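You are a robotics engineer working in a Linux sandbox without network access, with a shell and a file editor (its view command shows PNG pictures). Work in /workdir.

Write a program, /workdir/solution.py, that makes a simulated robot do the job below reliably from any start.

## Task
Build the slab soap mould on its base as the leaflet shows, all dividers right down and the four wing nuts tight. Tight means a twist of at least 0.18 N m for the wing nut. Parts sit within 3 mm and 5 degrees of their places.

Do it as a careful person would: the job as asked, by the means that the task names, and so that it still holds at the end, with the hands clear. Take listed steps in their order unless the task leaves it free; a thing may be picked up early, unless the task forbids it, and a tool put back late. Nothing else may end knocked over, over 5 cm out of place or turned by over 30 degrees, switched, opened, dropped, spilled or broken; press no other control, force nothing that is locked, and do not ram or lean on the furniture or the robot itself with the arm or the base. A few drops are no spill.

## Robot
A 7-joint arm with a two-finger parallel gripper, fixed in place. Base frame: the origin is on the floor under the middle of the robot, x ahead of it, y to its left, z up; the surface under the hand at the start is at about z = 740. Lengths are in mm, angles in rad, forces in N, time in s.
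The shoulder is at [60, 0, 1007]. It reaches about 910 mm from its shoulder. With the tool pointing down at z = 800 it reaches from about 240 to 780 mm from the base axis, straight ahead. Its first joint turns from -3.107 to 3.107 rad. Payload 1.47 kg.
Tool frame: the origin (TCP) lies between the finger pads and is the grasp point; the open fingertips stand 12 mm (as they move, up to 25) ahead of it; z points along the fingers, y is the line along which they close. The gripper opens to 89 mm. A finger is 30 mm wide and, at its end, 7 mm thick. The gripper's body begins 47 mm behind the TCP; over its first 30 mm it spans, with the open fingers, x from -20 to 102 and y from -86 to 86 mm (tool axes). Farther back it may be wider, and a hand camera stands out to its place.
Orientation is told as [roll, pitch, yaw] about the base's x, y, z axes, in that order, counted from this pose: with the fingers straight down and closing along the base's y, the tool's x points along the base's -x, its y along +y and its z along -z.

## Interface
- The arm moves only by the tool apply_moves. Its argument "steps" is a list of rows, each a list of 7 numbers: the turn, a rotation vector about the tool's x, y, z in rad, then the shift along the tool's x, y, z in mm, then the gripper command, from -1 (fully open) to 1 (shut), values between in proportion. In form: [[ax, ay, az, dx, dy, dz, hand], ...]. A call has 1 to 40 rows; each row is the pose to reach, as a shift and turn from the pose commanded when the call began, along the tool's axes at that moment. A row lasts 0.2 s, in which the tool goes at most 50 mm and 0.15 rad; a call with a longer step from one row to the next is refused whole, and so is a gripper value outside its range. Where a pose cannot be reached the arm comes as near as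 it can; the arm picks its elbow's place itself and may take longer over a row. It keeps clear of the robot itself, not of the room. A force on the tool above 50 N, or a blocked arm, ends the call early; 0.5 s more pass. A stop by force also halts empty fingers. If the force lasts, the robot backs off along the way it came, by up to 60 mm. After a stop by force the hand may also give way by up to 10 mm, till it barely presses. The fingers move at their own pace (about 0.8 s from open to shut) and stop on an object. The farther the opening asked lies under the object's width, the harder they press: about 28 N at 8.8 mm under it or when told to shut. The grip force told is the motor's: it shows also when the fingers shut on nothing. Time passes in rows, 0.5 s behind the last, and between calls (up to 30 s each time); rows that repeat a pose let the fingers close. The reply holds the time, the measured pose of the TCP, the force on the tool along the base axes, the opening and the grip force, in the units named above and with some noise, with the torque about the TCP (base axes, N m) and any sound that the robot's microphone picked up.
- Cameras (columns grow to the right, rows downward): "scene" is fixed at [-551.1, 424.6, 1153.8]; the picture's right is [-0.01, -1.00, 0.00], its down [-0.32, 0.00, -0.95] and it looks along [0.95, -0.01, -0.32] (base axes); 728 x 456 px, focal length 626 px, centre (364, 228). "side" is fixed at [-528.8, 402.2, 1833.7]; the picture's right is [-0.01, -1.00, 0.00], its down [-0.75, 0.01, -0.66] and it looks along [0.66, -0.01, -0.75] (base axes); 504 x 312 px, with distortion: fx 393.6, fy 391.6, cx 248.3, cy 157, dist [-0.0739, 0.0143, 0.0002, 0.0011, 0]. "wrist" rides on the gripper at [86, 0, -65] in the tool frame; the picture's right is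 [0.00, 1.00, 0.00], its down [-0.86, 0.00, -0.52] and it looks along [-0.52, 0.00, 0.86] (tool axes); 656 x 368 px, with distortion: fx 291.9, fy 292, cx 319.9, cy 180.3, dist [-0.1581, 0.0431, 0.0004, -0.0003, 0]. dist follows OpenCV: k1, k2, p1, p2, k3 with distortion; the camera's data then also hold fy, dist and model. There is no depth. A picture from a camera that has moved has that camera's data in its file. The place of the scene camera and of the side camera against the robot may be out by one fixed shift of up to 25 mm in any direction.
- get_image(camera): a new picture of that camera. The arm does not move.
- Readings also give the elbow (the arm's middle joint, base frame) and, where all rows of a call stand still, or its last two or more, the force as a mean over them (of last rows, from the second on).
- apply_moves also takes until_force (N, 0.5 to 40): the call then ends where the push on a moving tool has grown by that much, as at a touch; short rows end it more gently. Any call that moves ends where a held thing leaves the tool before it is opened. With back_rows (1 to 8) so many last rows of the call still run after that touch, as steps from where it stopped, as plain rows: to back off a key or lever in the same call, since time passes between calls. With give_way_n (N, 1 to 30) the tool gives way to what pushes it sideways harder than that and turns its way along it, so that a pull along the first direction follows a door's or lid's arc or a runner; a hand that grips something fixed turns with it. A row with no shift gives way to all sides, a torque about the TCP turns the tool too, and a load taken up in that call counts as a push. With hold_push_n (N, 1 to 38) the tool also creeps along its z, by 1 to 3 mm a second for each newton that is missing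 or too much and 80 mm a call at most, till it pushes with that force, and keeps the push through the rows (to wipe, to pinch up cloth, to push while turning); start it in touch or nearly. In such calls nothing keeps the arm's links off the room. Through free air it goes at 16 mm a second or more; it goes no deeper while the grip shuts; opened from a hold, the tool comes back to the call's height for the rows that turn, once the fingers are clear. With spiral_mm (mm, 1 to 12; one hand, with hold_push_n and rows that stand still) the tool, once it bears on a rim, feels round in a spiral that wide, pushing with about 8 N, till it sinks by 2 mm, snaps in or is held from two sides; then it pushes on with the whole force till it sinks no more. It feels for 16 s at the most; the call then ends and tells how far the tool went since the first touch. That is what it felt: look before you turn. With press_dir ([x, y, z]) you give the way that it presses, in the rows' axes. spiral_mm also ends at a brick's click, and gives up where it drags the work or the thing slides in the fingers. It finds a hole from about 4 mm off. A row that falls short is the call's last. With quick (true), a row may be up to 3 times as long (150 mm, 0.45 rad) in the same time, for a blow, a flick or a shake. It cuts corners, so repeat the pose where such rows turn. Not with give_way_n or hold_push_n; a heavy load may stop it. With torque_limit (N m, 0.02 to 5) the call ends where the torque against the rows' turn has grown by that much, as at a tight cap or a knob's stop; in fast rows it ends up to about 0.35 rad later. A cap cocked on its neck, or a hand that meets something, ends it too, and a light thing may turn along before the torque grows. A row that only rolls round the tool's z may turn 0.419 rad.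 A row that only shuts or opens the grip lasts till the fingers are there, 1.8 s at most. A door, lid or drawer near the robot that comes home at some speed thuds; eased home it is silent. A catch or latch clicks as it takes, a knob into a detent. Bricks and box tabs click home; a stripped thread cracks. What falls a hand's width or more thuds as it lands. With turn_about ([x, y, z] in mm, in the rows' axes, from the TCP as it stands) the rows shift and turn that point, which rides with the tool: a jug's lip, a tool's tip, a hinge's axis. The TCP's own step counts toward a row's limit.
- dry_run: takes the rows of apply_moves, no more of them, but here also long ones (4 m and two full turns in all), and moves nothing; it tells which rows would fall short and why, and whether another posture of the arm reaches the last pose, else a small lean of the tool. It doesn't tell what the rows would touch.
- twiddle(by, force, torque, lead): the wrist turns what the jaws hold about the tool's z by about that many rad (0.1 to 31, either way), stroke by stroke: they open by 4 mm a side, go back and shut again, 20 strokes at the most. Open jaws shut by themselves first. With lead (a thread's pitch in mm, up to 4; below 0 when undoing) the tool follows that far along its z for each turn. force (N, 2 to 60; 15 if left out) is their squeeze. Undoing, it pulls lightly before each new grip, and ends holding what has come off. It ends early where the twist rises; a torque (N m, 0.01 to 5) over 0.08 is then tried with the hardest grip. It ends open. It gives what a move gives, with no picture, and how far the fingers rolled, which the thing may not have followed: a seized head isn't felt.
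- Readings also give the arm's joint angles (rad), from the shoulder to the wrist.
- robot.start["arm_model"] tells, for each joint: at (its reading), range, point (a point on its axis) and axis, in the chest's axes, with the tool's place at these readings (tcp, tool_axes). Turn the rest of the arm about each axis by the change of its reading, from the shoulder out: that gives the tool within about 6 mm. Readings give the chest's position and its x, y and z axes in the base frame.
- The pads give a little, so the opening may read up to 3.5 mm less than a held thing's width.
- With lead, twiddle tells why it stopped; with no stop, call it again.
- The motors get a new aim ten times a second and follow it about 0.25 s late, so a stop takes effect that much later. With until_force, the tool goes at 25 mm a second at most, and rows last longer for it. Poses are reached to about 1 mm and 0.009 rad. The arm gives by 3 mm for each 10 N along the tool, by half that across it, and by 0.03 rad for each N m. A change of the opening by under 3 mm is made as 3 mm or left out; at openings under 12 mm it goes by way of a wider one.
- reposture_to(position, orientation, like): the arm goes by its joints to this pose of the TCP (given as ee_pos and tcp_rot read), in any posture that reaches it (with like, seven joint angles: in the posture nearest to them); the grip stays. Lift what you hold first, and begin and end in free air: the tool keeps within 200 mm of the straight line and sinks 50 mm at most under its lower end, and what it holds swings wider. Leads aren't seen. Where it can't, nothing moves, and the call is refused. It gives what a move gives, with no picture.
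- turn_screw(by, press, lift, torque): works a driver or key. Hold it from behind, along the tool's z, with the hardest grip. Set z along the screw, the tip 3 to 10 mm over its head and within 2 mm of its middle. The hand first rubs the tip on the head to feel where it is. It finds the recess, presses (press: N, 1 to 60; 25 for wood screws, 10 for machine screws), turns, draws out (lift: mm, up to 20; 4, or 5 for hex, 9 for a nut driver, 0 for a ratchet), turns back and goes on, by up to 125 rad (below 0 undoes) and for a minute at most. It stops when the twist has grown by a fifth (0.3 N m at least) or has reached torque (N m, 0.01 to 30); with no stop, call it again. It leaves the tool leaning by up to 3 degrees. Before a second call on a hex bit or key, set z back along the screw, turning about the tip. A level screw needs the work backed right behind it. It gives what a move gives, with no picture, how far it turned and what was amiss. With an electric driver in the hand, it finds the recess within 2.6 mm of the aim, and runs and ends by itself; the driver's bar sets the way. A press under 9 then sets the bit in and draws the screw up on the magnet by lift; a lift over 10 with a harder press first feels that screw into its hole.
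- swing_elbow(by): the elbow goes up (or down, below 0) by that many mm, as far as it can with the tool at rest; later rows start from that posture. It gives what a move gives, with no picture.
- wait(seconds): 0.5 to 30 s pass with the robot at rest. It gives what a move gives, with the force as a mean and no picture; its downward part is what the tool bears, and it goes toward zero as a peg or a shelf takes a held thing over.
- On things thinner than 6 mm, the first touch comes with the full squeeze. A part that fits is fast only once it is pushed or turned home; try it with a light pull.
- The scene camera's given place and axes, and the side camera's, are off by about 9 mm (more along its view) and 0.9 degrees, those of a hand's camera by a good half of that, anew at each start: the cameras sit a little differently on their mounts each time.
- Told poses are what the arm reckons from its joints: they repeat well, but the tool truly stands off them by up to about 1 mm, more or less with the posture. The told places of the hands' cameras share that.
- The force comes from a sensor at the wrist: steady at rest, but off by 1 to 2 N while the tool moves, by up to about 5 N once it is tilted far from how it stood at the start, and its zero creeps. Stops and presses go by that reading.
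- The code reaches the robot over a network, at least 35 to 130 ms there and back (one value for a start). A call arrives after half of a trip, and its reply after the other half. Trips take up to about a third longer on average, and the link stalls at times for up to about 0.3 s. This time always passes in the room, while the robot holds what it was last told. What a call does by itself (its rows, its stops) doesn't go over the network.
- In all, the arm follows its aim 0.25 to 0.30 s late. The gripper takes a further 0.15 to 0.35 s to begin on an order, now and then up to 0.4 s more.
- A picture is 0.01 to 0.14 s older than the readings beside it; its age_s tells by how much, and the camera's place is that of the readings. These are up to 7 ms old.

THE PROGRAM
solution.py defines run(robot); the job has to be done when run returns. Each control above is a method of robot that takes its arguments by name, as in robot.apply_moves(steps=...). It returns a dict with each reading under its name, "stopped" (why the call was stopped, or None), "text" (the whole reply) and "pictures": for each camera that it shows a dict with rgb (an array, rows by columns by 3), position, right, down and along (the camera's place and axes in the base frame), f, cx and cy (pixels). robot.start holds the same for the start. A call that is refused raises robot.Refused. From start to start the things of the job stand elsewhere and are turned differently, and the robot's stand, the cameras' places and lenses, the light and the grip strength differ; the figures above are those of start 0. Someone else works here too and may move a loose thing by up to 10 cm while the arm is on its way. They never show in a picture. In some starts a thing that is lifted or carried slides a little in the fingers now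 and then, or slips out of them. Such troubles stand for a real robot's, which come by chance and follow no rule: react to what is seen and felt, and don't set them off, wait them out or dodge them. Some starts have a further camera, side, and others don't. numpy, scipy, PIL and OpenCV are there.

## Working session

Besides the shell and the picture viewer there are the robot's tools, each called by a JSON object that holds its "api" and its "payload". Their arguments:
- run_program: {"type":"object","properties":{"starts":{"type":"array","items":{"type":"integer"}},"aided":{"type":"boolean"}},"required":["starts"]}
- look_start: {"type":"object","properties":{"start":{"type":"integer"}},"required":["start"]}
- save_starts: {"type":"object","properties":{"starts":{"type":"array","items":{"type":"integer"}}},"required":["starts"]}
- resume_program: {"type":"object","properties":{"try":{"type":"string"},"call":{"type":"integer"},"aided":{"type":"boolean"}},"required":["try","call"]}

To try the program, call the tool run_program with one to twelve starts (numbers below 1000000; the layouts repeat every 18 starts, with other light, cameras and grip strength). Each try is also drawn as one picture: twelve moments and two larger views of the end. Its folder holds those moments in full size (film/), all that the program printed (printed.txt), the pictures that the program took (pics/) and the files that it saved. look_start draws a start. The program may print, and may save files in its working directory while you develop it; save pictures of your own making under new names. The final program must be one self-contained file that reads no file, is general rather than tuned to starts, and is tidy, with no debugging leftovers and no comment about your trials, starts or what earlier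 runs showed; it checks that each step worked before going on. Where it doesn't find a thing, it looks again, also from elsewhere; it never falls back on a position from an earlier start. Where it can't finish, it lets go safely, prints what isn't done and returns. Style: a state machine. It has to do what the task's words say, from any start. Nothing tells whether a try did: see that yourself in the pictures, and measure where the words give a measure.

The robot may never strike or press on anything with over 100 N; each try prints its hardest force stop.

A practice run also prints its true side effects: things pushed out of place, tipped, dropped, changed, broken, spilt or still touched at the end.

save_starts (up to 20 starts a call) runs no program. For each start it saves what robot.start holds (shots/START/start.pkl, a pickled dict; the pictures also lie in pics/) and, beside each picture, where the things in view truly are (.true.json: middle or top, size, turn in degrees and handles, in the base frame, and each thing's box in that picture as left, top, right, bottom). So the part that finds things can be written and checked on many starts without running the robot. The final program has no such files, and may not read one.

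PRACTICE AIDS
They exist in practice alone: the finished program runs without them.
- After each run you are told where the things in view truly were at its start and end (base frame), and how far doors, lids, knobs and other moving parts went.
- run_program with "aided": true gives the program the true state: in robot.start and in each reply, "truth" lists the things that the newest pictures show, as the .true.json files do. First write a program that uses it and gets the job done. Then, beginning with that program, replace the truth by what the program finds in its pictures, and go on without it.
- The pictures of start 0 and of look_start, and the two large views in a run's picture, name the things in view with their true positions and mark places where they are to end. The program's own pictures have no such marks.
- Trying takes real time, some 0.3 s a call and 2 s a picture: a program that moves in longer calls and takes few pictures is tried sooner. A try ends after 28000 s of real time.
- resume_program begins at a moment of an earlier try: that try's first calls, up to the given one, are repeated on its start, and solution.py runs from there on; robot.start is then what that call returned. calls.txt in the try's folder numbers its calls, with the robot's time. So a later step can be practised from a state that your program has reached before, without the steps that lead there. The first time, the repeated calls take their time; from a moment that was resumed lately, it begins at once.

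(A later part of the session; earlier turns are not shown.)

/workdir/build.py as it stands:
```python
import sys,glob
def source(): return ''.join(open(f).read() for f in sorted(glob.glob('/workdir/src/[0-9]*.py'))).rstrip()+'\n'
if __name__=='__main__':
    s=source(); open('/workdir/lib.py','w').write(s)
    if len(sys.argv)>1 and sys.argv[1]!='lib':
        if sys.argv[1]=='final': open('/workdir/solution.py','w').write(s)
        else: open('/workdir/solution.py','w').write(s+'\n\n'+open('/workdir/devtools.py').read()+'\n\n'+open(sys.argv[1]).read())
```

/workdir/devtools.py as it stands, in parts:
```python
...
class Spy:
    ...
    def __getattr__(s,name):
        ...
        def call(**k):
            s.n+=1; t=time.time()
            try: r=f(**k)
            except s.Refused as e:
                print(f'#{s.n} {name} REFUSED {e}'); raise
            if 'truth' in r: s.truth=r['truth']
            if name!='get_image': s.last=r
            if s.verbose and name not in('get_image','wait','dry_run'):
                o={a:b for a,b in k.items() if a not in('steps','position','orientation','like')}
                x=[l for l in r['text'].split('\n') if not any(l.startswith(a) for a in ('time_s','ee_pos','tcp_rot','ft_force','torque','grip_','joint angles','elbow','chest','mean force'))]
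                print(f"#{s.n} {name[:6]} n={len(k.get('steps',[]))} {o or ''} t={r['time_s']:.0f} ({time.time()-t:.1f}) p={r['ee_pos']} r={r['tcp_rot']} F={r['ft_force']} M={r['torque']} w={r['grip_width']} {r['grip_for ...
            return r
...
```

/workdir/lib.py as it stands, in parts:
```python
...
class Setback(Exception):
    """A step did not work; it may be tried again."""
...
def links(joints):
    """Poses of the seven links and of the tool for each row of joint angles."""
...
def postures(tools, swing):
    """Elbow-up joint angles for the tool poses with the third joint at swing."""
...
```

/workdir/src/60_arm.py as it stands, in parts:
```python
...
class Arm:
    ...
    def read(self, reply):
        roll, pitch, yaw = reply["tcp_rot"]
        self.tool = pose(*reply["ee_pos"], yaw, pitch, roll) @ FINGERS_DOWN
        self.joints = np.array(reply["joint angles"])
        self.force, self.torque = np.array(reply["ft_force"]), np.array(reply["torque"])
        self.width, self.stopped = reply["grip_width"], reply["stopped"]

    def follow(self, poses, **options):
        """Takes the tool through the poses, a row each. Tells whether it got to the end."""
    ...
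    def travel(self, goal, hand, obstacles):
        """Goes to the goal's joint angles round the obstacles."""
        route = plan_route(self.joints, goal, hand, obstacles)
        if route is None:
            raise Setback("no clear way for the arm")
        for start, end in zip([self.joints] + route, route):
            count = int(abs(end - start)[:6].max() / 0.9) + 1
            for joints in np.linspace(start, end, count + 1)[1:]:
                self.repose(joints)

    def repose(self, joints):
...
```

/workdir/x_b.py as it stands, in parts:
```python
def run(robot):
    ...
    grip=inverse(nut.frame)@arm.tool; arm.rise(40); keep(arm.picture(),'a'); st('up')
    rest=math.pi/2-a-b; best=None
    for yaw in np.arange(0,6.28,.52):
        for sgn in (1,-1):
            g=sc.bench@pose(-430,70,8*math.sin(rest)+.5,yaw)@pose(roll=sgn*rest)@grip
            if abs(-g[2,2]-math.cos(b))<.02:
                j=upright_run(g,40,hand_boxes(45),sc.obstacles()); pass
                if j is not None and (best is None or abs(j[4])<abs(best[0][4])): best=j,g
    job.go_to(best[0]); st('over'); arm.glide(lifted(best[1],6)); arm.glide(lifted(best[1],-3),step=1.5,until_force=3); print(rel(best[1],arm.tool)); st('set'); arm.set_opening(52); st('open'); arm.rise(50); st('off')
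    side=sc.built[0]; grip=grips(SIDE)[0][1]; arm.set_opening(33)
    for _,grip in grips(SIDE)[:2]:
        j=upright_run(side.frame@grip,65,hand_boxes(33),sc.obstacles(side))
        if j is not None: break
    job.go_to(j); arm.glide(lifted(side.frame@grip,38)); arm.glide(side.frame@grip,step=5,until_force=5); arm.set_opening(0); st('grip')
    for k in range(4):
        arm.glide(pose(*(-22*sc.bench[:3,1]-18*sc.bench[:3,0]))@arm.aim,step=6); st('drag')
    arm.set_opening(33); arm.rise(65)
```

```bash
cd /workdir; python3 - <<'E'
s=open('src/60_arm.py').read()
s=s.replace('''            for joints in np.linspace(start, end, count + 1)[1:]:
                self.repose(joints)
''','''            for here, there in itertools.pairwise(np.linspace(start, end, count + 1)):
                try:
                    self.repose(there)
                except self.robot.Refused:
                    self.trace(here, there)

    def trace(self, start, end):
        """Takes the tool along the way that it has between two postures."""
        count = int(abs(end - start) @ [25, 25, 25, 20, 10, 10, 8]) + 1
        poses = list(links(np.linspace(start, end, count + 1)[1:])[:, 7])
        if not all(self.follow(poses[k:k + 20]) for k in range(0, count, 20)):
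            raise Setback("the arm could not follow its way")
''')
open('src/60_arm.py','w').write(s)
s=open('devtools.py').read()
s=s.replace("print(f'#{s.n} {name} REFUSED {e}'); raise","print(f'#{s.n} {name} REFUSED {e}',np.round(k.get('position',0)),np.round(k.get('like',0),2),'from',s.last['joint angles']); raise")
open('devtools.py','w').write(s)
E
python3 --version; sed -i "s/st('over')/st('over'); print(best[0],arm.joints)/" x_b.py; python3 build.py x_b.py
```

```text
Python 3.13.15
```

{"api": "resume_program", "payload": {"try": "013_start0", "call": 326, "aided": true}}

```text
start 0: the program ran to its end; ended at 582 s after 49 calls; force stops 0; side effects: slab cross is still touched; picture: runs/022_start0/film.png
truly, at the start (base frame, mm): mould base middle [361.0, 449.0, 791.0], turned -33.0 degrees; side board middle [170.0, 551.0, 765.0], turned -136.0 degrees; end board middle [138.0, 655.0, 765.0], turned -137.0 degrees; clamp bar middle [183.0, 356.0, 747.0], turned -139.0 degrees; side board middle [129.0, 591.0, 765.0], turned -137.0 degrees; end board middle [110.0, 711.0, 765.0], turned -123.0 degrees; clamp bar middle [366.0, 175.0, 747.0], turned 46.0 degrees; long divider middle [609.0, 194.0, 779.0], turned 42.0 degrees; long divider middle [631.0, 170.0, 779.0], turned 42.0 degrees; cross divider middle [523.0, 289.0, 779.0], turned 42.0 degrees; cross divider middle [545.0, 265.0, 779.0], turned 42.0 degrees; cross divider middle [566.0, 241.0, 779.0], turned 42.0 degrees; cross divider middle [588.0, 217.0, 779.0], turned 42.0 degrees; wing nut middle [378.0, 73.0, 748.0], turned 5.0 degrees; wing nut middle [472.0, 20.0, 748.0], turned -73.0 degrees; wing nut middle [500.0, 82.0, 750.0], turned 37.0 degrees
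truly, at the end (base frame, mm): mould base middle [261.0, 433.0, 791.0], turned -37.0 degrees; side board middle [207.0, 361.0, 787.0], turned -37.0 degrees; end board middle [169.0, 500.0, 787.0], turned -127.0 degrees; clamp bar middle [155.0, 513.0, 820.0], turned -37.0 degrees; side board middle [316.0, 505.0, 787.0], turned 143.0 degrees; end board middle [353.0, 364.0, 787.0], turned 53.0 degrees; clamp bar middle [369.0, 354.0, 820.0], turned 143.0 degrees; long divider middle [276.0, 453.0, 795.0], turned -36.0 degrees; long divider middle [244.0, 411.0, 795.0], turned -36.0 degrees; cross divider middle [314.0, 393.0, 795.0], turned 53.0 degrees; cross divider middle [208.0, 471.0, 795.0], turned 53.0 degrees; cross divider middle [279.0, 419.0, 795.0], turned 53.0 degrees; cross divider middle [244.0, 449.0, 824.0], turned 53.0 degrees; wing nut middle [226.0, 266.0, 750.0], turned -106.0 degrees; wing nut middle [472.0, 20.0, 748.0], turned -73.0 degrees; wing nut middle [500.0, 82.0, 750.0], turned 37.0 degrees
.0, 748.0], 5.0, 90), ([472.0, 20.0, 748.0], -73.0, 90), ([500.0, 82.0, 750.0], 37.0, 0)]
shut 338 6 [379.5  60.6 768.6] [0.1 0.1 0.8] [-0.03  0.03  0.01] 38.9 27.4  [] [([379.0, 73.0, 748.0], 5.0, 90), ([472.0, 20.0, 748.0], -73.0, 90), ([500.0, 82.0, 750.0], 37.0, 0)]
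up 342 8 [379.3  61.1 807.6] [ 0.   0.  -0.2] [-0.01  0.   -0.01] 38.9 27.3  [] [([378.0, 73.0, 787.0], 5.0, 90), ([472.0, 20.0, 748.0], -73.0, 90), ([500.0, 82.0, 750.0], 37.0, 0)]
#344 reposture_to REFUSED it found no way there; nothing moved [236. 263. 862.] [ 0.16  0.23  0.35  2.3   0.6   1.46 -2.66] from [0.084, -0.164, 0.04, 2.752, 0.332, 0.571, 1.333]
over 349 17 [236.  262.6 812.1] [-0.3 -0.2  0.4] [-0.01 -0.09 -0.02] 38.9 27.8  [] [([222.0, 267.0, 793.0], -106.0, 22), ([472.0, 20.0, 748.0], -73.0, 90), ([500.0, 82.0, 750.0], 37.0, 0)]
[ 0.17  0.37  0.35  2.3   0.58  1.33 -2.7 ] [ 0.19  0.36  0.33  2.3   0.59  1.33 -2.7 ]
[-0.64 -0.39 -0.12 | -1 -2 2]
set 352 18 [236.7 262.3 771.5] [-0.1 -0.3  1.2] [-0.02 -0.1  -0.02] 38.9 27.7 stopped in row 7: the force on the tool changed by as much a [] [([222.0, 267.0, 752.0], -106.0, 22), ([472.0, 20.0, 748.0], -73.0, 90), ([500.0, 82.0, 750.0], 37.0, 0)]
open 354 19 [236.7 262.2 771.5] [-0.2 -0.1  0.5] [-0.02 -0.08  0.  ] 52.0 0.0  [] [([226.0, 266.0, 750.0], -106.0, 0), ([472.0, 20.0, 748.0], -73.0, 90), ([500.0, 82.0, 750.0], 37.0, 0)]
off 356 20 [236.5 263.1 821.7] [-0.2 -0.2  0.6] [-0.01 -0.07 -0.02] 52.0 0.1  [] [([226.0, 266.0, 750.0], -106.0, 0), ([472.0, 20.0, 748.0], -73.0, 90), ([500.0, 82.0, 750.0], 37.0, 0)]
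grip 364 26 [311.2 374.1 808.5] [-1.  -1.   0.3] [-0.03 -0.02  0.01] 22.1 28.2  [] [([226.0, 266.0, 750.0], -106.0, 0), ([472.0, 20.0, 748.0], -73.0, 90), ([500.0, 82.0, 750.0], 37.0, 0)]
drag 366 30 [290.4 371.7 810.4] [10.6  1.9 -1. ] [-0.01 -0.08 -0.52] 22.1 28.1  [] [([226.0, 266.0, 750.0], -106.0, 0), ([472.0, 20.0, 748.0], -73.0, 90), ([500.0, 82.0, 750.0], 37.0, 0)]
drag 368 33 [261.  367.9 810.3] [ 9.1  0.  -0.7] [ 0.13  0.03 -0.63] 22.3 27.2  [] [([226.0, 266.0, 750.0], -106.0, 0), ([472.0, 20.0, 748.0], -73.0, 90), ([500.0, 82.0, 750.0], 37.0, 0)]
drag 370 36 [234.3 365.8 809.9] [11.9  0.5 -1.1] [-0.09 -0.12 -0.85] 22.3 28.0  [] [([226.0, 266.0, 750.0], -106.0, 0), ([472.0, 20.0, 748.0], -73.0, 90), ([500.0, 82.0, 750.0], 37.0, 0)]
drag 372 39 [205.3 361.6 810.5] [10.9  1.2 -0.4] [-0.06 -0.13 -0.82] 22.3 27.5  [] [([226.0, 266.0, 750.0], -106.0, 0), ([472.0, 20.0, 748.0], -73.0, 90), ([500.0, 82.0, 750.0], 37.0, 0)]
```

```bash
cd /workdir; ls; wc -l src/*.py
```

```text
__pycache__
build.py
dev.py
devtools.py
lib.py
m1.py
m2.py
m3.py
m4.py
m5.py
m6.py
meas.py
mont.py
ov.py
pics
plan.py
q1.py
q2.py
reach.py
runs
sheet.py
shots
showp.py
solution.py
src
start0
t1.py
t2.py
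t3.py
t4.py
t5.py
t6.py
t7.py
t8.py
tv.py
v
x1.npy
x_a.py
x_b.py
x_survey.py
   23 src/00_head.py
  115 src/10_geometry.py
  103 src/20_kinematics.py
  109 src/30_parts.py
  215 src/40_camera.py
  227 src/50_finding.py
   61 src/55_nuts.py
  147 src/60_arm.py
   69 src/70_scene.py
   67 src/75_grasps.py
  139 src/80_job.py
 1275 total
```

```bash
cd /workdir; cat src/00_head.py src/10_geometry.py src/20_kinematics.py src/30_parts.py
```

```text
"""Builds the slab soap mould: boards, dividers, clamp bars and wing nuts.

Lengths are in mm and angles in rad. A pose is a 4 x 4 matrix in the robot's base frame.
A part's own frame has its origin in the middle of its underside, x along its length,
z up and, for the boards, the grooves on +y.
"""
import heapq
import itertools
import math

import cv2
import numpy as np
from scipy import ndimage, optimize
from scipy.spatial.transform import Rotation

TABLE = 740.0
UP = np.array([0.0, 0.0, 1.0])


class Setback(Exception):
    """A step did not work; it may be tried again."""


# ---------------------------------------------------------------- geometry

def spin(vector):
    """Rotation matrix of a rotation vector."""
    return cv2.Rodrigues(np.asarray(vector, float))[0]


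def spin_of(matrix):
    """Rotation vector of a rotation matrix or of a pose."""
    return Rotation.from_matrix(matrix[..., :3, :3]).as_rotvec()


def pose(x=0.0, y=0.0, z=0.0, yaw=0.0, pitch=0.0, roll=0.0):
    out = np.eye(4)
    out[:3, :3] = spin([0, 0, yaw]) @ spin([0, pitch, 0]) @ spin([roll, 0, 0])
    out[:3, 3] = x, y, z
    return out


def nudge(six):
    """Pose of a shift and a rotation vector."""
    out = np.eye(4)
    out[:3, :3] = spin(six[3:])
    out[:3, 3] = six[:3]
    return out


def inverse(frame):
    return np.linalg.inv(frame)


def place(frame, points):
    return np.asarray(points, float) @ frame[:3, :3].T + frame[:3, 3]


def lifted(frame, height):
    return pose(z=height) @ frame


def heading(frame):
    return math.atan2(frame[1, 0], frame[0, 0])


def wrap(angle, period=2 * math.pi):
    return (angle + period / 2) % period - period / 2


def apart(a, b):
    """Level distance between two poses."""
    return float(np.linalg.norm(a[:2, 3] - b[:2, 3]))


def unit(vectors):
    return vectors / np.maximum(np.linalg.norm(vectors, axis=-1, keepdims=True), 1e-9)


class Boxes:
    """A set of boxes: their poses, half sizes and a skin that is laid round each."""

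    def __init__(self, frames, halves, skins=0.0):
        self.frames = np.asarray(frames, float).reshape(-1, 4, 4)
        self.halves = np.asarray(halves, float).reshape(-1, 3)
        self.skins = np.zeros(len(self.halves)) + skins

    @classmethod
    def spanning(cls, *spans):
        """Boxes along the axes, each given as (x0, x1, y0, y1, z0, z1)."""
        spans = np.array(spans, float).reshape(-1, 3, 2)
        return cls([pose(*middle) for middle in spans.mean(2)], abs(np.diff(spans)) / 2)

    @classmethod
    def joined(cls, sets):
        sets = [cls([], []), *sets]
        return cls(*(np.concatenate([getattr(s, name) for s in sets])
                     for name in ("frames", "halves", "skins")))

    def at(self, frames):
        """The set as carried by one pose, or a copy of it for each of several poses."""
        frames = np.reshape(frames, (-1, 1, 4, 4))
        count = len(frames)
        return Boxes(frames @ self.frames, np.tile(self.halves, (count, 1)),
                     np.tile(self.skins, count))

    def grown(self, skin):
        return Boxes(self.frames, self.halves, self.skins + skin)

    def gaps(self, others, enough=80.0):
        """For each box, a lower bound of its distance from all the others."""
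        out = np.full(len(self.halves), enough)
        local = np.einsum("mji,nmj->nmi", others.frames[:, :3, :3],
                          self.frames[:, None, :3, 3] - others.frames[None, :, :3, 3])
        rough = np.linalg.norm(np.maximum(abs(local) - others.halves, 0), axis=2)
        rough -= (np.linalg.norm(self.halves, axis=1) + self.skins)[:, None] + others.skins
        i, j = np.nonzero(rough < enough)
        turn = np.einsum("kji,kjl->kil", self.frames[i, :3, :3], others.frames[j, :3, :3])
        mine = (abs(np.einsum("kil,kl->ki", turn, local[i, j])) - self.halves[i]
                - np.einsum("kil,kl->ki", abs(turn), others.halves[j]))
        theirs = (abs(local[i, j]) - others.halves[j]
                  - np.einsum("kil,ki->kl", abs(turn), self.halves[i]))
        gap = np.maximum(*(np.linalg.norm(np.maximum(g, 0), axis=1) + np.minimum(g.max(1), 0)
                           for g in (mine, theirs)))
        np.minimum.at(out, i, gap - self.skins[i] - others.skins[j])
        return out

    def hide(self, eye, points):
        """Which of the points a box hides from the eye."""
        turn = self.frames[:, :3, :3]
        start = np.einsum("mji,mj->mi", turn, eye - self.frames[:, :3, 3])
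        way = np.einsum("mji,nj->nmi", turn, points - eye)
        way[abs(way) < 1e-9] = 1e-9
        reach = (self.halves + self.skins[:, None]) * np.sign(way)
        enter, leave = ((-reach - start) / way).max(2), ((reach - start) / way).min(2)
        return ((enter < leave) & (enter < 1) & (leave > 0)).any(1)


# ---------------------------------------------------------------- the arm's build

FINGERS_DOWN = pose(pitch=math.pi)
CAMERA_IN_TOOL = np.array([[0, -0.8562, -0.5166, 86.3], [1, 0, 0, 0],
                           [0, -0.5166, 0.8562, -65.4], [0, 0, 0, 1.0]])
WIDEST = 88.8
JOINT_STEPS = np.array([[60, 0, 1007], [0, 0, 0], [0, 0, 293], [52.5, 0, 0],
                        [-77.5, 0, 342.5], [0, 0, 0], [-76, 0, 97]], float)
TOOL_ON_FLANGE = pose(z=149.8, yaw=math.pi)
SHOULDER = JOINT_STEPS[0]
LOWEST = np.array([-3.054, -2.024, -3.054, -0.052, -3.054, -1.658, -3.054])
HIGHEST = np.array([3.054, 2.059, 3.054, 3.159, 3.054, 3.106, 3.054])
SWINGS = (0.0, -0.35, 0.35, -0.8, 0.8)
# Balls that cover the links: link, middle in that link's frame, radius.
LINK_BALLS = [(2, (0, 0, -140), 70), (2, (10, 0, -60), 70), (3, (0, 0, 0), 92),
              (3, (-60, 0, 70), 70), (4, (0, 0, -200), 55), (4, (0, 0, -140), 55),
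              (4, (0, 0, -75), 64), (5, (0, 0, 0), 72), (6, (0, 0, -95), 56),
              (6, (0, 0, -45), 50), (6, (0, 0, 5), 46)]


def links(joints):
    """Poses of the seven links and of the tool for each row of joint angles."""
    joints = np.atleast_2d(joints)
    out = np.empty((len(joints), 8, 4, 4))
    frame = np.eye(4)
    for k in range(7):
        step = np.tile(np.eye(4), (len(joints), 1, 1))
        a, b = (2, 0) if k % 2 else (0, 1)
        step[:, a, a] = step[:, b, b] = np.cos(joints[:, k])
        step[:, b, a] = np.sin(joints[:, k])
        step[:, a, b] = -step[:, b, a]
        step[:, :3, 3] = JOINT_STEPS[k]
        out[:, k] = frame = frame @ step
    out[:, 7] = frame @ TOOL_ON_FLANGE
    return out


def solve_joints(tools, joints, rounds=25):
    """Joint angles for the tool poses, keeping the third joint; and which rows got there."""
    joints = np.array(joints, float)
    for _ in range(rounds):
        chain = links(joints)
        miss = np.c_[(tools[:, :3, 3] - chain[:, 7, :3, 3]) / 300,
                     spin_of(tools[:, :3, :3] @ chain[:, 7, :3, :3].transpose(0, 2, 1))]
        axes = np.stack([chain[:, k, :3, 1 if k % 2 else 2] for k in range(7)], 1)
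        arms = (chain[:, 7:, :3, 3] - chain[:, :7, :3, 3]) / 300
        slopes = np.concatenate([np.cross(axes, arms), axes], 2)
        slopes[:, 2] = 0
        normal = slopes @ slopes.transpose(0, 2, 1) + 1e-4 * np.eye(7)
        change = np.linalg.solve(normal, slopes @ miss[..., None])[..., 0]
        joints += change / np.maximum(1, abs(change).max(1, keepdims=True) / 0.4)
        joints[:, 3] = np.maximum(joints[:, 3], 0.5)
    joints[:, 4::2] = wrap(joints[:, 4::2])
    inside = (joints > LOWEST + 0.12) & (joints < HIGHEST - 0.12)
    return joints, inside.all(1) & (np.linalg.norm(miss, axis=1) < 1e-3) & (joints[:, 3] > 0.6)


def postures(tools, swing):
    """Elbow-up joint angles for the tool poses with the third joint at swing."""
    tools = np.reshape(tools, (-1, 4, 4))
    wrist = tools[:, :3, 3] - 247 * tools[:, :3, 2] - SHOULDER
    bearing = np.arctan2(wrist[:, 1], wrist[:, 0])
    seed = np.tile([0, 0.3, 0, 1.6, 0, 1.2, 0.0], (len(tools), 1))
    seed[:, 2] = swing
    seed[:, 0] = bearing - 0.7 * seed[:, 2]
    seed[:, 6] = bearing - np.arctan2(tools[:, 1, 1], tools[:, 0, 1]) - math.pi / 2
    return solve_joints(tools, seed)


def tip_reach(opening):
    """How far the fingertips stand ahead of the TCP."""
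    return math.sqrt(55 ** 2 - (35.5 - (WIDEST - opening) / 2) ** 2) - 30.0


def finger_boxes(opening):
    tip, half = tip_reach(opening), opening / 2
    spans = []
    for side in (-1, 1):
        spans += [(-15, 15, side * half, side * (half + 6.5), tip - 11, tip),
                  (-15, 15, side * half, side * (half + 12.5), tip - 45, tip - 11),
                  (-15, 15, side * half, side * (half + 28), tip - 65, tip - 45)]
    return Boxes.spanning(*spans)


def hand_boxes(opening):
    wide = 50 + 36 * opening / WIDEST
    body = Boxes.spanning((-20, 20, -wide, wide, -90, -40), (-36, 36, -50, 50, -140, -50),
                          (-54, -36, -25, 25, -120, -78), (68, 110, -22, 22, -102, -58),
                          (30, 80, -12, 12, -135, -85))
    return Boxes.joined([finger_boxes(opening), body])


def clearance(joints, hand, obstacles):
    """Least gap between the arm, with the given boxes on its tool, and the obstacles."""
    chain = links(joints)
    count = len(chain)
    balls = np.stack([chain[:, link] @ pose(*middle) for link, middle, _ in LINK_BALLS], 1)
    radii = np.tile([ball[2] for ball in LINK_BALLS], count)
    arm = Boxes(balls, np.zeros((len(radii), 3)), radii)
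    return np.minimum(arm.gaps(obstacles).reshape(count, -1).min(1),
                      hand.at(chain[:, 7]).gaps(obstacles).reshape(count, -1).min(1))


# ---------------------------------------------------------------- the parts

# Weights of red, green and blue under which a part's top outshines what lies round it.
PALE = (0.34, 0.33, 0.33)
WOOD = (0.7, 0.0, -0.7)
DARK_WOOD = (1.2, -1.4, -0.3)
GREEN = (-1.0, 2.0, -1.0)
STEEL = (1.5, 0.0, -0.5)

PLATE = 21.5
STUD_TOP = 103.0
STUDS = [(x, y) for y in (-90.0, 90.0) for x in (-134.0, 134.0)]
CROSS_GROOVES = (-66.0, -22.0, 22.0, 66.0)
LONG_GROOVES = (-27.0, 27.0)
END_GROOVE = 114.0
RACK_FLOOR = 6.0


class Kind:
    """A kind of part: its solid and points along the rims of its top faces.

    A rim is (outline, height, drop): the face lies to the left of the outline, and the
    wall under it is drop deep.
    """

    def __init__(self, name, size, tint, spans, rims, spacing=4.0):
        self.name, self.size, self.tint = name, np.array(size, float), np.array(tint)
        self.solid = Boxes.spanning(*spans)
        points, inward, drops = [], [], []
        for outline, height, drop in rims:
            corners = np.c_[np.array(outline, float), np.full(len(outline), height)]
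            for a, b in zip(corners, np.roll(corners, -1, 0)):
                length = np.linalg.norm(b - a)
                count = max(round(length / spacing), 2 if length > 3.5 else 1)
                margin = min(1.5, length * 0.4) if count > 1 else length / 2
                for along in np.linspace(margin, length - margin, count):
                    points.append(a + (b - a) * along / length)
                    inward.append(np.cross(UP, b - a) / length)
                    drops.append(drop)
        self.points, self.inward, self.drops = map(np.array, (points, inward, drops))


def oblong(x0, x1, width):
    return [(x0, -width / 2), (x1, -width / 2), (x1, width / 2), (x0, width / 2)]


def hole(x, diameter):
    angles = -np.arange(12) * math.pi / 6
    return np.c_[np.cos(angles), np.sin(angles)] * diameter / 2 / math.cos(math.pi / 12) + (x, 0)


def board_kind(name, length, thick, grooves, depth, holes):
    outline = oblong(-length / 2, length / 2, thick)
    for x, width in sorted(grooves, reverse=True):
        outline[-1:-1] = [(x + width / 2, thick / 2), (x + width / 2, thick / 2 - depth),
                          (x - width / 2, thick / 2 - depth), (x - width / 2, thick / 2)]
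    rims = [(outline, 50, 50)] + [(hole(x, 9), 50, 50) for x in holes]
    solid = [(-length / 2, length / 2, -thick / 2, thick / 2, 0, 50)]
    return Kind(name, (length, thick, 50), WOOD, solid, rims)


def divider_kind(name, length, tab, slots, tint):
    cuts = sorted([-length / 2, length / 2, -tab / 2, tab / 2]
                  + [x + side for x in slots for side in (-2.5, 2.5)])
    rims = [(oblong(a, b, 4), 46, 46) for a, b in zip(cuts[::2], cuts[1::2])]
    rims.append((oblong(-tab / 2, tab / 2, 4), 66, 20))
    solid = [(-length / 2, length / 2, -2, 2, 0, 46), (-tab / 2, tab / 2, -2, 2, 46, 66)]
    return Kind(name, (length, 4, 66), tint, solid, rims, spacing=3.0)


BASE = Kind("base", (314, 210, PLATE), PALE,
            [(-158, 158, -106, 106, 0, PLATE)]
            + [(x - 4, x + 4, y - 4, y + 4, PLATE, STUD_TOP) for x, y in STUDS],
            [(oblong(-157, 157, 210), PLATE, PLATE)], spacing=6.0)
SIDE = board_kind("side board", 308, 22,
                  [(x, 5) for x in CROSS_GROOVES] + [(-END_GROOVE, 13), (END_GROOVE, 13)],
                  5, (-134, 134))
END = board_kind("end board", 166, 12, [(x, 5) for x in LONG_GROOVES], 4, ())
LONG = divider_kind("long divider", 222, 26, CROSS_GROOVES, GREEN)
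CROSS = divider_kind("cross divider", 166, 30, (), PALE)
BAR = Kind("clamp bar", (210, 40, 15), DARK_WOOD, [(-105, 105, -20, 20, 0, 15)],
           [(oblong(-105, 105, 40), 15, 15), (hole(-90, 10), 15, 15), (hole(90, 10), 15, 15)])
NUT = Kind("wing nut", (39, 4, 20), STEEL,
           [(-8, 8, -8, 8, 0, 10), (-19.5, -7.5, -2, 2, 2, 20), (7.5, 19.5, -2, 2, 2, 20)],
           [(hole(0, 15.6)[::-1], 10, 0), (hole(0, 8.2), 10, 0)])


class Part:
    """One part, where it is and, once built in, its seat in the base's frame."""

    def __init__(self, kind, frame):
        self.kind, self.frame, self.seat = kind, frame, None

    @property
    def solid(self):
        return self.kind.solid.at(self.frame)


def solids(parts, but=None):
    return Boxes.joined(part.solid for part in parts if part is not but)


def carry_along(parts, frame):
    """Moves the first part to the pose, and the others with it."""
    move = frame @ inverse(parts[0].frame)
    for part in parts:
        part.frame = move @ part.frame
```

```bash
cd /workdir; cat src/40_camera.py src/55_nuts.py
```

```text
# ---------------------------------------------------------------- pictures

class Lens:
    """What is learnt about a camera: how it truly sits, and its white balance."""

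    def __init__(self):
        self.mount = np.eye(4)
        self.gain = np.ones(3, np.float32)


class View:
    """A picture with its camera; for the wrist camera also the hand that is in it."""

    def __init__(self, picture, lens, tool=None, opening=WIDEST):
        self.rgb, self.lens, self.tool = picture["rgb"], lens, tool
        axes = np.array([picture["right"], picture["down"], picture["along"]]).T
        self.told = nudge(np.r_[picture["position"], spin_of(axes)])
        self.focal = np.array([picture["f"], picture.get("fy", picture["f"])])
        self.centre = np.array([picture["cx"], picture["cy"]]) - 0.5
        self.dist = np.array(picture.get("dist", np.zeros(5)), float)
        self.size = np.array(self.rgb.shape[1::-1])
        self.jitter = np.eye(4)
        self.hand = Boxes([], []) if tool is None else finger_boxes(opening).at(tool).grown(2.5)

    @property
    def frame(self):
        return self.told @ self.lens.mount @ self.jitter

    @property
    def eye(self):
        return self.frame[:3, 3]

    @property
    def light(self):
        """The picture in linear light."""
        return (self.rgb.astype(np.float32) / 160) ** 2 * self.lens.gain

    def tinted(self, tint):
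        return self.light @ np.float32(tint)

    def project(self, points):
        """Pixels of the points; far outside the picture for those beyond the lens's field."""
        local = place(inverse(self.frame), points)
        x, y = np.moveaxis(local[..., :2] / np.maximum(local[..., 2:], 1e-3), -1, 0)
        r = x * x + y * y
        k1, k2, p1, p2, k3 = self.dist
        bend = 1 + r * (k1 + r * (k2 + r * k3))
        out = np.stack([x * bend + 2 * p1 * x * y + p2 * (r + 2 * x * x),
                        y * bend + 2 * p2 * x * y + p1 * (r + 2 * y * y)], -1)
        return np.where(r[..., None] < 3, out * self.focal + self.centre, -1e3)

    def shows(self, pixels, border=3):
        return ((pixels > border) & (pixels < self.size - 1 - border)).all(-1)

    def cover(self, boxes):
        """Mask of the pixels that the boxes cover."""
        mask = np.zeros(self.rgb.shape[:2], np.uint8)
        signs = np.array([s for s in itertools.product((-1, 0, 1), repeat=3) if any(s)])
        for frame, half, skin in zip(boxes.frames, boxes.halves, boxes.skins):
            pixels = self.project(place(frame, signs * (half + skin)))
            pixels = pixels[pixels[:, 0] != -1e3]
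            if len(pixels) > 2:
                cv2.fillConvexPoly(mask, cv2.convexHull(np.int32(np.round(pixels))), 1)
        return mask > 0

    def at(self, image, points, hidden=None):
        """Values of an image of this view at a grid of points; NaN where it shows none."""
        blind = self.cover(self.hand) if hidden is None else self.cover(self.hand) | hidden
        image = image.astype(np.float32)
        image[blind] = np.nan
        pixels = self.project(points).astype(np.float32)
        return cv2.remap(image, pixels, None, cv2.INTER_LINEAR,
                         borderMode=cv2.BORDER_CONSTANT, borderValue=(np.nan,) * 4)


class Edges:
    """The rims of a part in one view, and the picture's slopes across them.

    by_part and by_camera tell how the rims move in the picture with small changes of the
    pivot, a pose that carries the part, and of the camera's pose.
    """

    STEP = 0.25

    def __init__(self, part, view, others, reach, pivot):
        kind, frame = part.kind, part.frame
        points, inward = place(frame, kind.points), kind.inward @ frame[:3, :3].T
        pixels = view.project(points)
        moves = np.stack([view.project(points + 0.05 * axis) - pixels for axis in np.eye(3)], -1)
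        moves /= 0.05
        along = unit(np.einsum("nij,nj->ni", moves, np.cross(inward, frame[:3, 2])))
        across = np.c_[-along[:, 1], along[:, 0]]
        pull = np.einsum("ni,nij->nj", across, moves)
        sign = np.sign((pull * inward).sum(1))[:, None]
        across, pull = across * sign, pull * sign
        wall = -(pull @ frame[:3, 2]) * kind.drops
        clear = view.shows(pixels, reach + 2) & ~((wall < -0.4) & (wall > -3))
        clear &= ~Boxes.joined([others.grown(1.2), part.solid.grown(-0.3), view.hand]).hide(
            view.eye, points)
        self.count = int(clear.sum())
        points, pixels, along, across, pull = (
            a[clear] for a in (points, pixels, along, across, pull))
        self.offsets = np.arange(-reach, reach + 0.01, self.STEP)
        self.slopes = self._slopes(view.tinted(kind.tint), pixels, along, across, reach)
        local = pull @ pivot[:3, :3]
        self.by_part = np.c_[local, np.cross(place(inverse(pivot), points), local)]
        local = pull @ view.frame[:3, :3]
        self.by_camera = -np.c_[local, np.cross(place(inverse(view.frame), points), local)]

    def _slopes(self, image, pixels, along, across, reach):
        if not self.count:
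            return np.zeros((0, len(self.offsets)))
        offsets = np.arange(-reach - 2, reach + 2.01, self.STEP)
        lines = pixels[:, None] + offsets[:, None] * across[:, None]
        profile = sum(cv2.remap(image, np.float32(lines + k * along[:, None]), None,
                                cv2.INTER_CUBIC) for k in (-0.8, 0, 0.8)) / 3
        return ndimage.gaussian_filter1d(profile, 2.6, order=1)[:, 8:-8] / self.STEP

    def support(self, changes):
        """How well the picture bears out each of some small changes of the part's pose."""
        index = np.round((changes @ self.by_part.T - self.offsets[0]) / self.STEP).astype(int)
        inside = (index >= 0) & (index < len(self.offsets))
        strength = np.tanh(self.slopes / 0.12)
        return (strength[np.arange(self.count), index * inside] * inside).sum(1)

    def found(self, near):
        """Offsets in pixels of the strongest edges near the rims, and which are real."""
        slopes, rows = self.slopes, np.arange(self.count)
        peaks = (slopes[:, 1:-1] >= slopes[:, :-2]) & (slopes[:, 1:-1] > slopes[:, 2:])
        worth = peaks * slopes[:, 1:-1] * np.exp(-0.5 * (self.offsets[1:-1] / near) ** 2)
        best = worth.argmax(1) + 1
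        a, b, c = (slopes[rows, best + k] for k in (-1, 0, 1))
        fine = np.clip((a - c) / (2 * np.minimum(a - 2 * b + c, -1e-9)), -1, 1)
        return self.offsets[best] + fine * self.STEP, (b > 0.02) & (worth.max(1) > 0)


def robust_solve(design, wanted, spread, so_far, tolerance):
    """Least squares that lets outliers go, with a prior of the given spread on the total."""
    change = np.zeros(len(spread))
    for k in range(8):
        scale = tolerance * max(1, 3 - k)
        weights = 1 / (1 + ((wanted - design @ change) / scale) ** 2) ** 2 / tolerance ** 2
        normal = design.T @ (design * weights[:, None]) + np.diag(spread ** -2.0)
        change = np.linalg.solve(normal, design.T @ (weights * wanted) - so_far / spread ** 2)
    return change


def on_table(shift, turn):
    """Spread of a pose for a part that rests on something level."""
    return np.array([shift, shift, 1e-3, 1e-6, 1e-6, turn])


def fit(parts, views, others, spread):
    """Moves the parts, as one, onto their edges in the views, by up to about twice the spread.

    Returns the share of their rims that the pictures bear out.
    """
    first = parts[0]
    length = first.kind.size[0] / 2
    reaches = spread * [1, 1, 1, length, length, length]
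    nearest = min(np.linalg.norm(view.eye - first.frame[:3, 3]) for view in views)
    scale = views[0].focal[0] / max(nearest - first.kind.size[2], 70)

    def all_edges(reach):
        return [Edges(part, view, Boxes.joined([others, solids(parts, part)]), reach, first.frame)
                for part in parts for view in views]

    axes = [np.zeros(1)] * 6
    for k in np.argsort(-reaches)[:3]:
        axes[k] = np.linspace(-2, 2, 2 * min(int(1.4 * reaches[k] * scale), 10) + 1) * spread[k]
        axes[k] -= axes[k].mean()
    changes = np.array(list(itertools.product(*axes)))
    edges = all_edges(min(math.ceil(3.5 * reaches.max() * scale) + 2, 40))
    support = sum(e.support(changes) for e in edges)
    total = changes[np.argmax(support - 0.5 * ((changes / spread) ** 2).sum(1))]
    carry_along(parts, first.frame @ nudge(total))
    for near in (3.0, 2.0, 1.2, 1.2):
        edges = all_edges(5)
        offsets, real = map(np.concatenate, zip(*(e.found(near) for e in edges)))
        design = np.concatenate([e.by_part for e in edges])[real]
        change = robust_solve(design, offsets[real], spread, total, near / 3)
        carry_along(parts, first.frame @ nudge(change))
        total = total + change
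    return (abs(offsets[real] - design @ change) < 0.8).sum() / max(len(offsets), 25)


def calibrate(parts, views, nears):
    """Fits the parts and the way the wrist camera truly sits on the hand, all at once."""
    lens = views[0].lens
    spread = np.r_[[8, 8, 12, 0.015, 0.015, 0.015],
                   np.tile([20, 20, 0.4, 1e-6, 1e-6, 0.1], len(parts)),
                   np.tile([0.2, 0.2, 0.2, 4e-4, 4e-4, 4e-4], len(views))]
    total = np.zeros(len(spread))
    for near in nears:
        rows, wanted = [], []
        for (i, part), (j, view) in itertools.product(enumerate(parts), enumerate(views)):
            edges = Edges(part, view, solids(parts, part), math.ceil(2 * near) + 1, part.frame)
            offsets, real = edges.found(near)
            block = np.zeros((edges.count, len(spread) // 6, 6))
            block[:, 0] = block[:, 1 + len(parts) + j] = edges.by_camera
            block[:, 1 + i] = edges.by_part
            rows.append(block.reshape(-1, len(spread))[real])
            wanted.append(offsets[real])
        design, wanted = np.concatenate(rows), np.concatenate(wanted)
        change = robust_solve(design, wanted, spread, total, near / 3)
        total += change
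        steps = [nudge(six) for six in change.reshape(-1, 6)]
        lens.mount = lens.mount @ steps[0]
        for part, step in zip(parts, steps[1:]):
            part.frame = part.frame @ step
        for view, step in zip(views, steps[1 + len(parts):]):
            view.jitter = view.jitter @ step
    return float(np.median(abs(wanted - design @ change)))


# ---------------------------------------------------------------- finding the nuts

WING = [(7, 9), (11.5, 18.7), (15.7, 19.8), (19.5, 16.5), (19.5, 12), (11.5, 3.5), (7.5, 1.5)]
NUT_PIECES = [np.array([(side * x, y, z) for x, z in WING for y in (-2, 2)]) for side in (-1, 1)]
NUT_PIECES.append(np.array([(x, y, z) for x, y in hole(0, 15.4) for z in (0, 10)]))
# How a nut rests on the bench: on its foot, or on its side.
UPRIGHT = np.eye(4)
LYING = pose(0, 10, 8, roll=math.pi / 2)


def greyness(view):
    """For each pixel, from 0 for the bench's blue to 1 for bare metal."""
    red, green, blue = np.moveaxis(cv2.GaussianBlur(view.light, (0, 0), 0.6) + 0.003, -1, 0)
    bench = np.median((red / blue)[bench_colour(view)])
    grey = np.clip(1.7 * (red / blue - bench) / (1 - bench) - 0.2, 0, 1)
    return np.where((red > 1.6 * blue) | (green > 1.35 * np.maximum(red, blue)), np.nan, grey)


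def fit_nut(view, point, bench):
    """The nut that best explains the picture round a point, and how well it does (0 to 1)."""
    cell, half = 0.4, 48.0
    window = bench @ pose(*place(inverse(bench), point)[:2])
    grid = level_grid(window, -half, half, -half, half, cell)
    seen = view.at(greyness(view), grid)
    x, y, _ = np.moveaxis(place(inverse(bench), grid), -1, 0)
    known = np.isfinite(seen) & (x < -3) & (y > 2)
    evidence = np.float32(np.where(known, seen - 0.4, 0))
    eye = place(inverse(window), view.eye)

    def outline(rest, x, y, yaw):
        mask = np.zeros(evidence.shape, np.uint8)
        for piece in NUT_PIECES:
            way = place(pose(x, y, 0, yaw) @ rest, piece) - eye
            shadow = (eye[:2] - way[:, :2] * eye[2] / way[:, 2:] + half) / cell
            cv2.fillConvexPoly(mask, cv2.convexHull(np.int32(16 * shadow)), 255, cv2.LINE_AA, 4)
        return np.float32(mask) / 255

    found, shift = [], int(18 / cell)
    for rest, span in ((UPRIGHT, math.pi), (LYING, 2 * math.pi)):
        starts = []
        for yaw in np.arange(0, span, 0.21):
            template = outline(rest, 0, 0, yaw)[shift:-shift, shift:-shift]
            _, best, _, spot = cv2.minMaxLoc(cv2.matchTemplate(evidence, template, cv2.TM_CCORR))
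            starts.append((best, *((np.array(spot) - shift) * cell), yaw))
        start = np.array(max(starts)[1:])
        simplex = np.vstack([start, start + np.diag([1, 1, 0.08])])
        result = optimize.minimize(lambda guess, rest: -(outline(rest, *guess) * evidence).sum(),
                                   start, (rest,), "Nelder-Mead",
                                   options={"initial_simplex": simplex, "xatol": 0.01, "fatol": 1})
        found.append((result.fun, rest, result.x))
    _, rest, (x, y, yaw) = min(found, key=lambda entry: entry[0])
    model = outline(rest, x, y, yaw)
    near = known & (cv2.distanceTransform(np.uint8(model < 0.5), cv2.DIST_L2, 3) < 5 / cell)
    overlap = np.minimum(model, seen)[near].sum() / (np.maximum(model, seen)[near].sum() + 200)
    return Part(NUT, window @ pose(x, y, 0, yaw) @ rest), float(overlap)


def is_upright(nut):
    return nut.frame[2, 2] > 0.9
```

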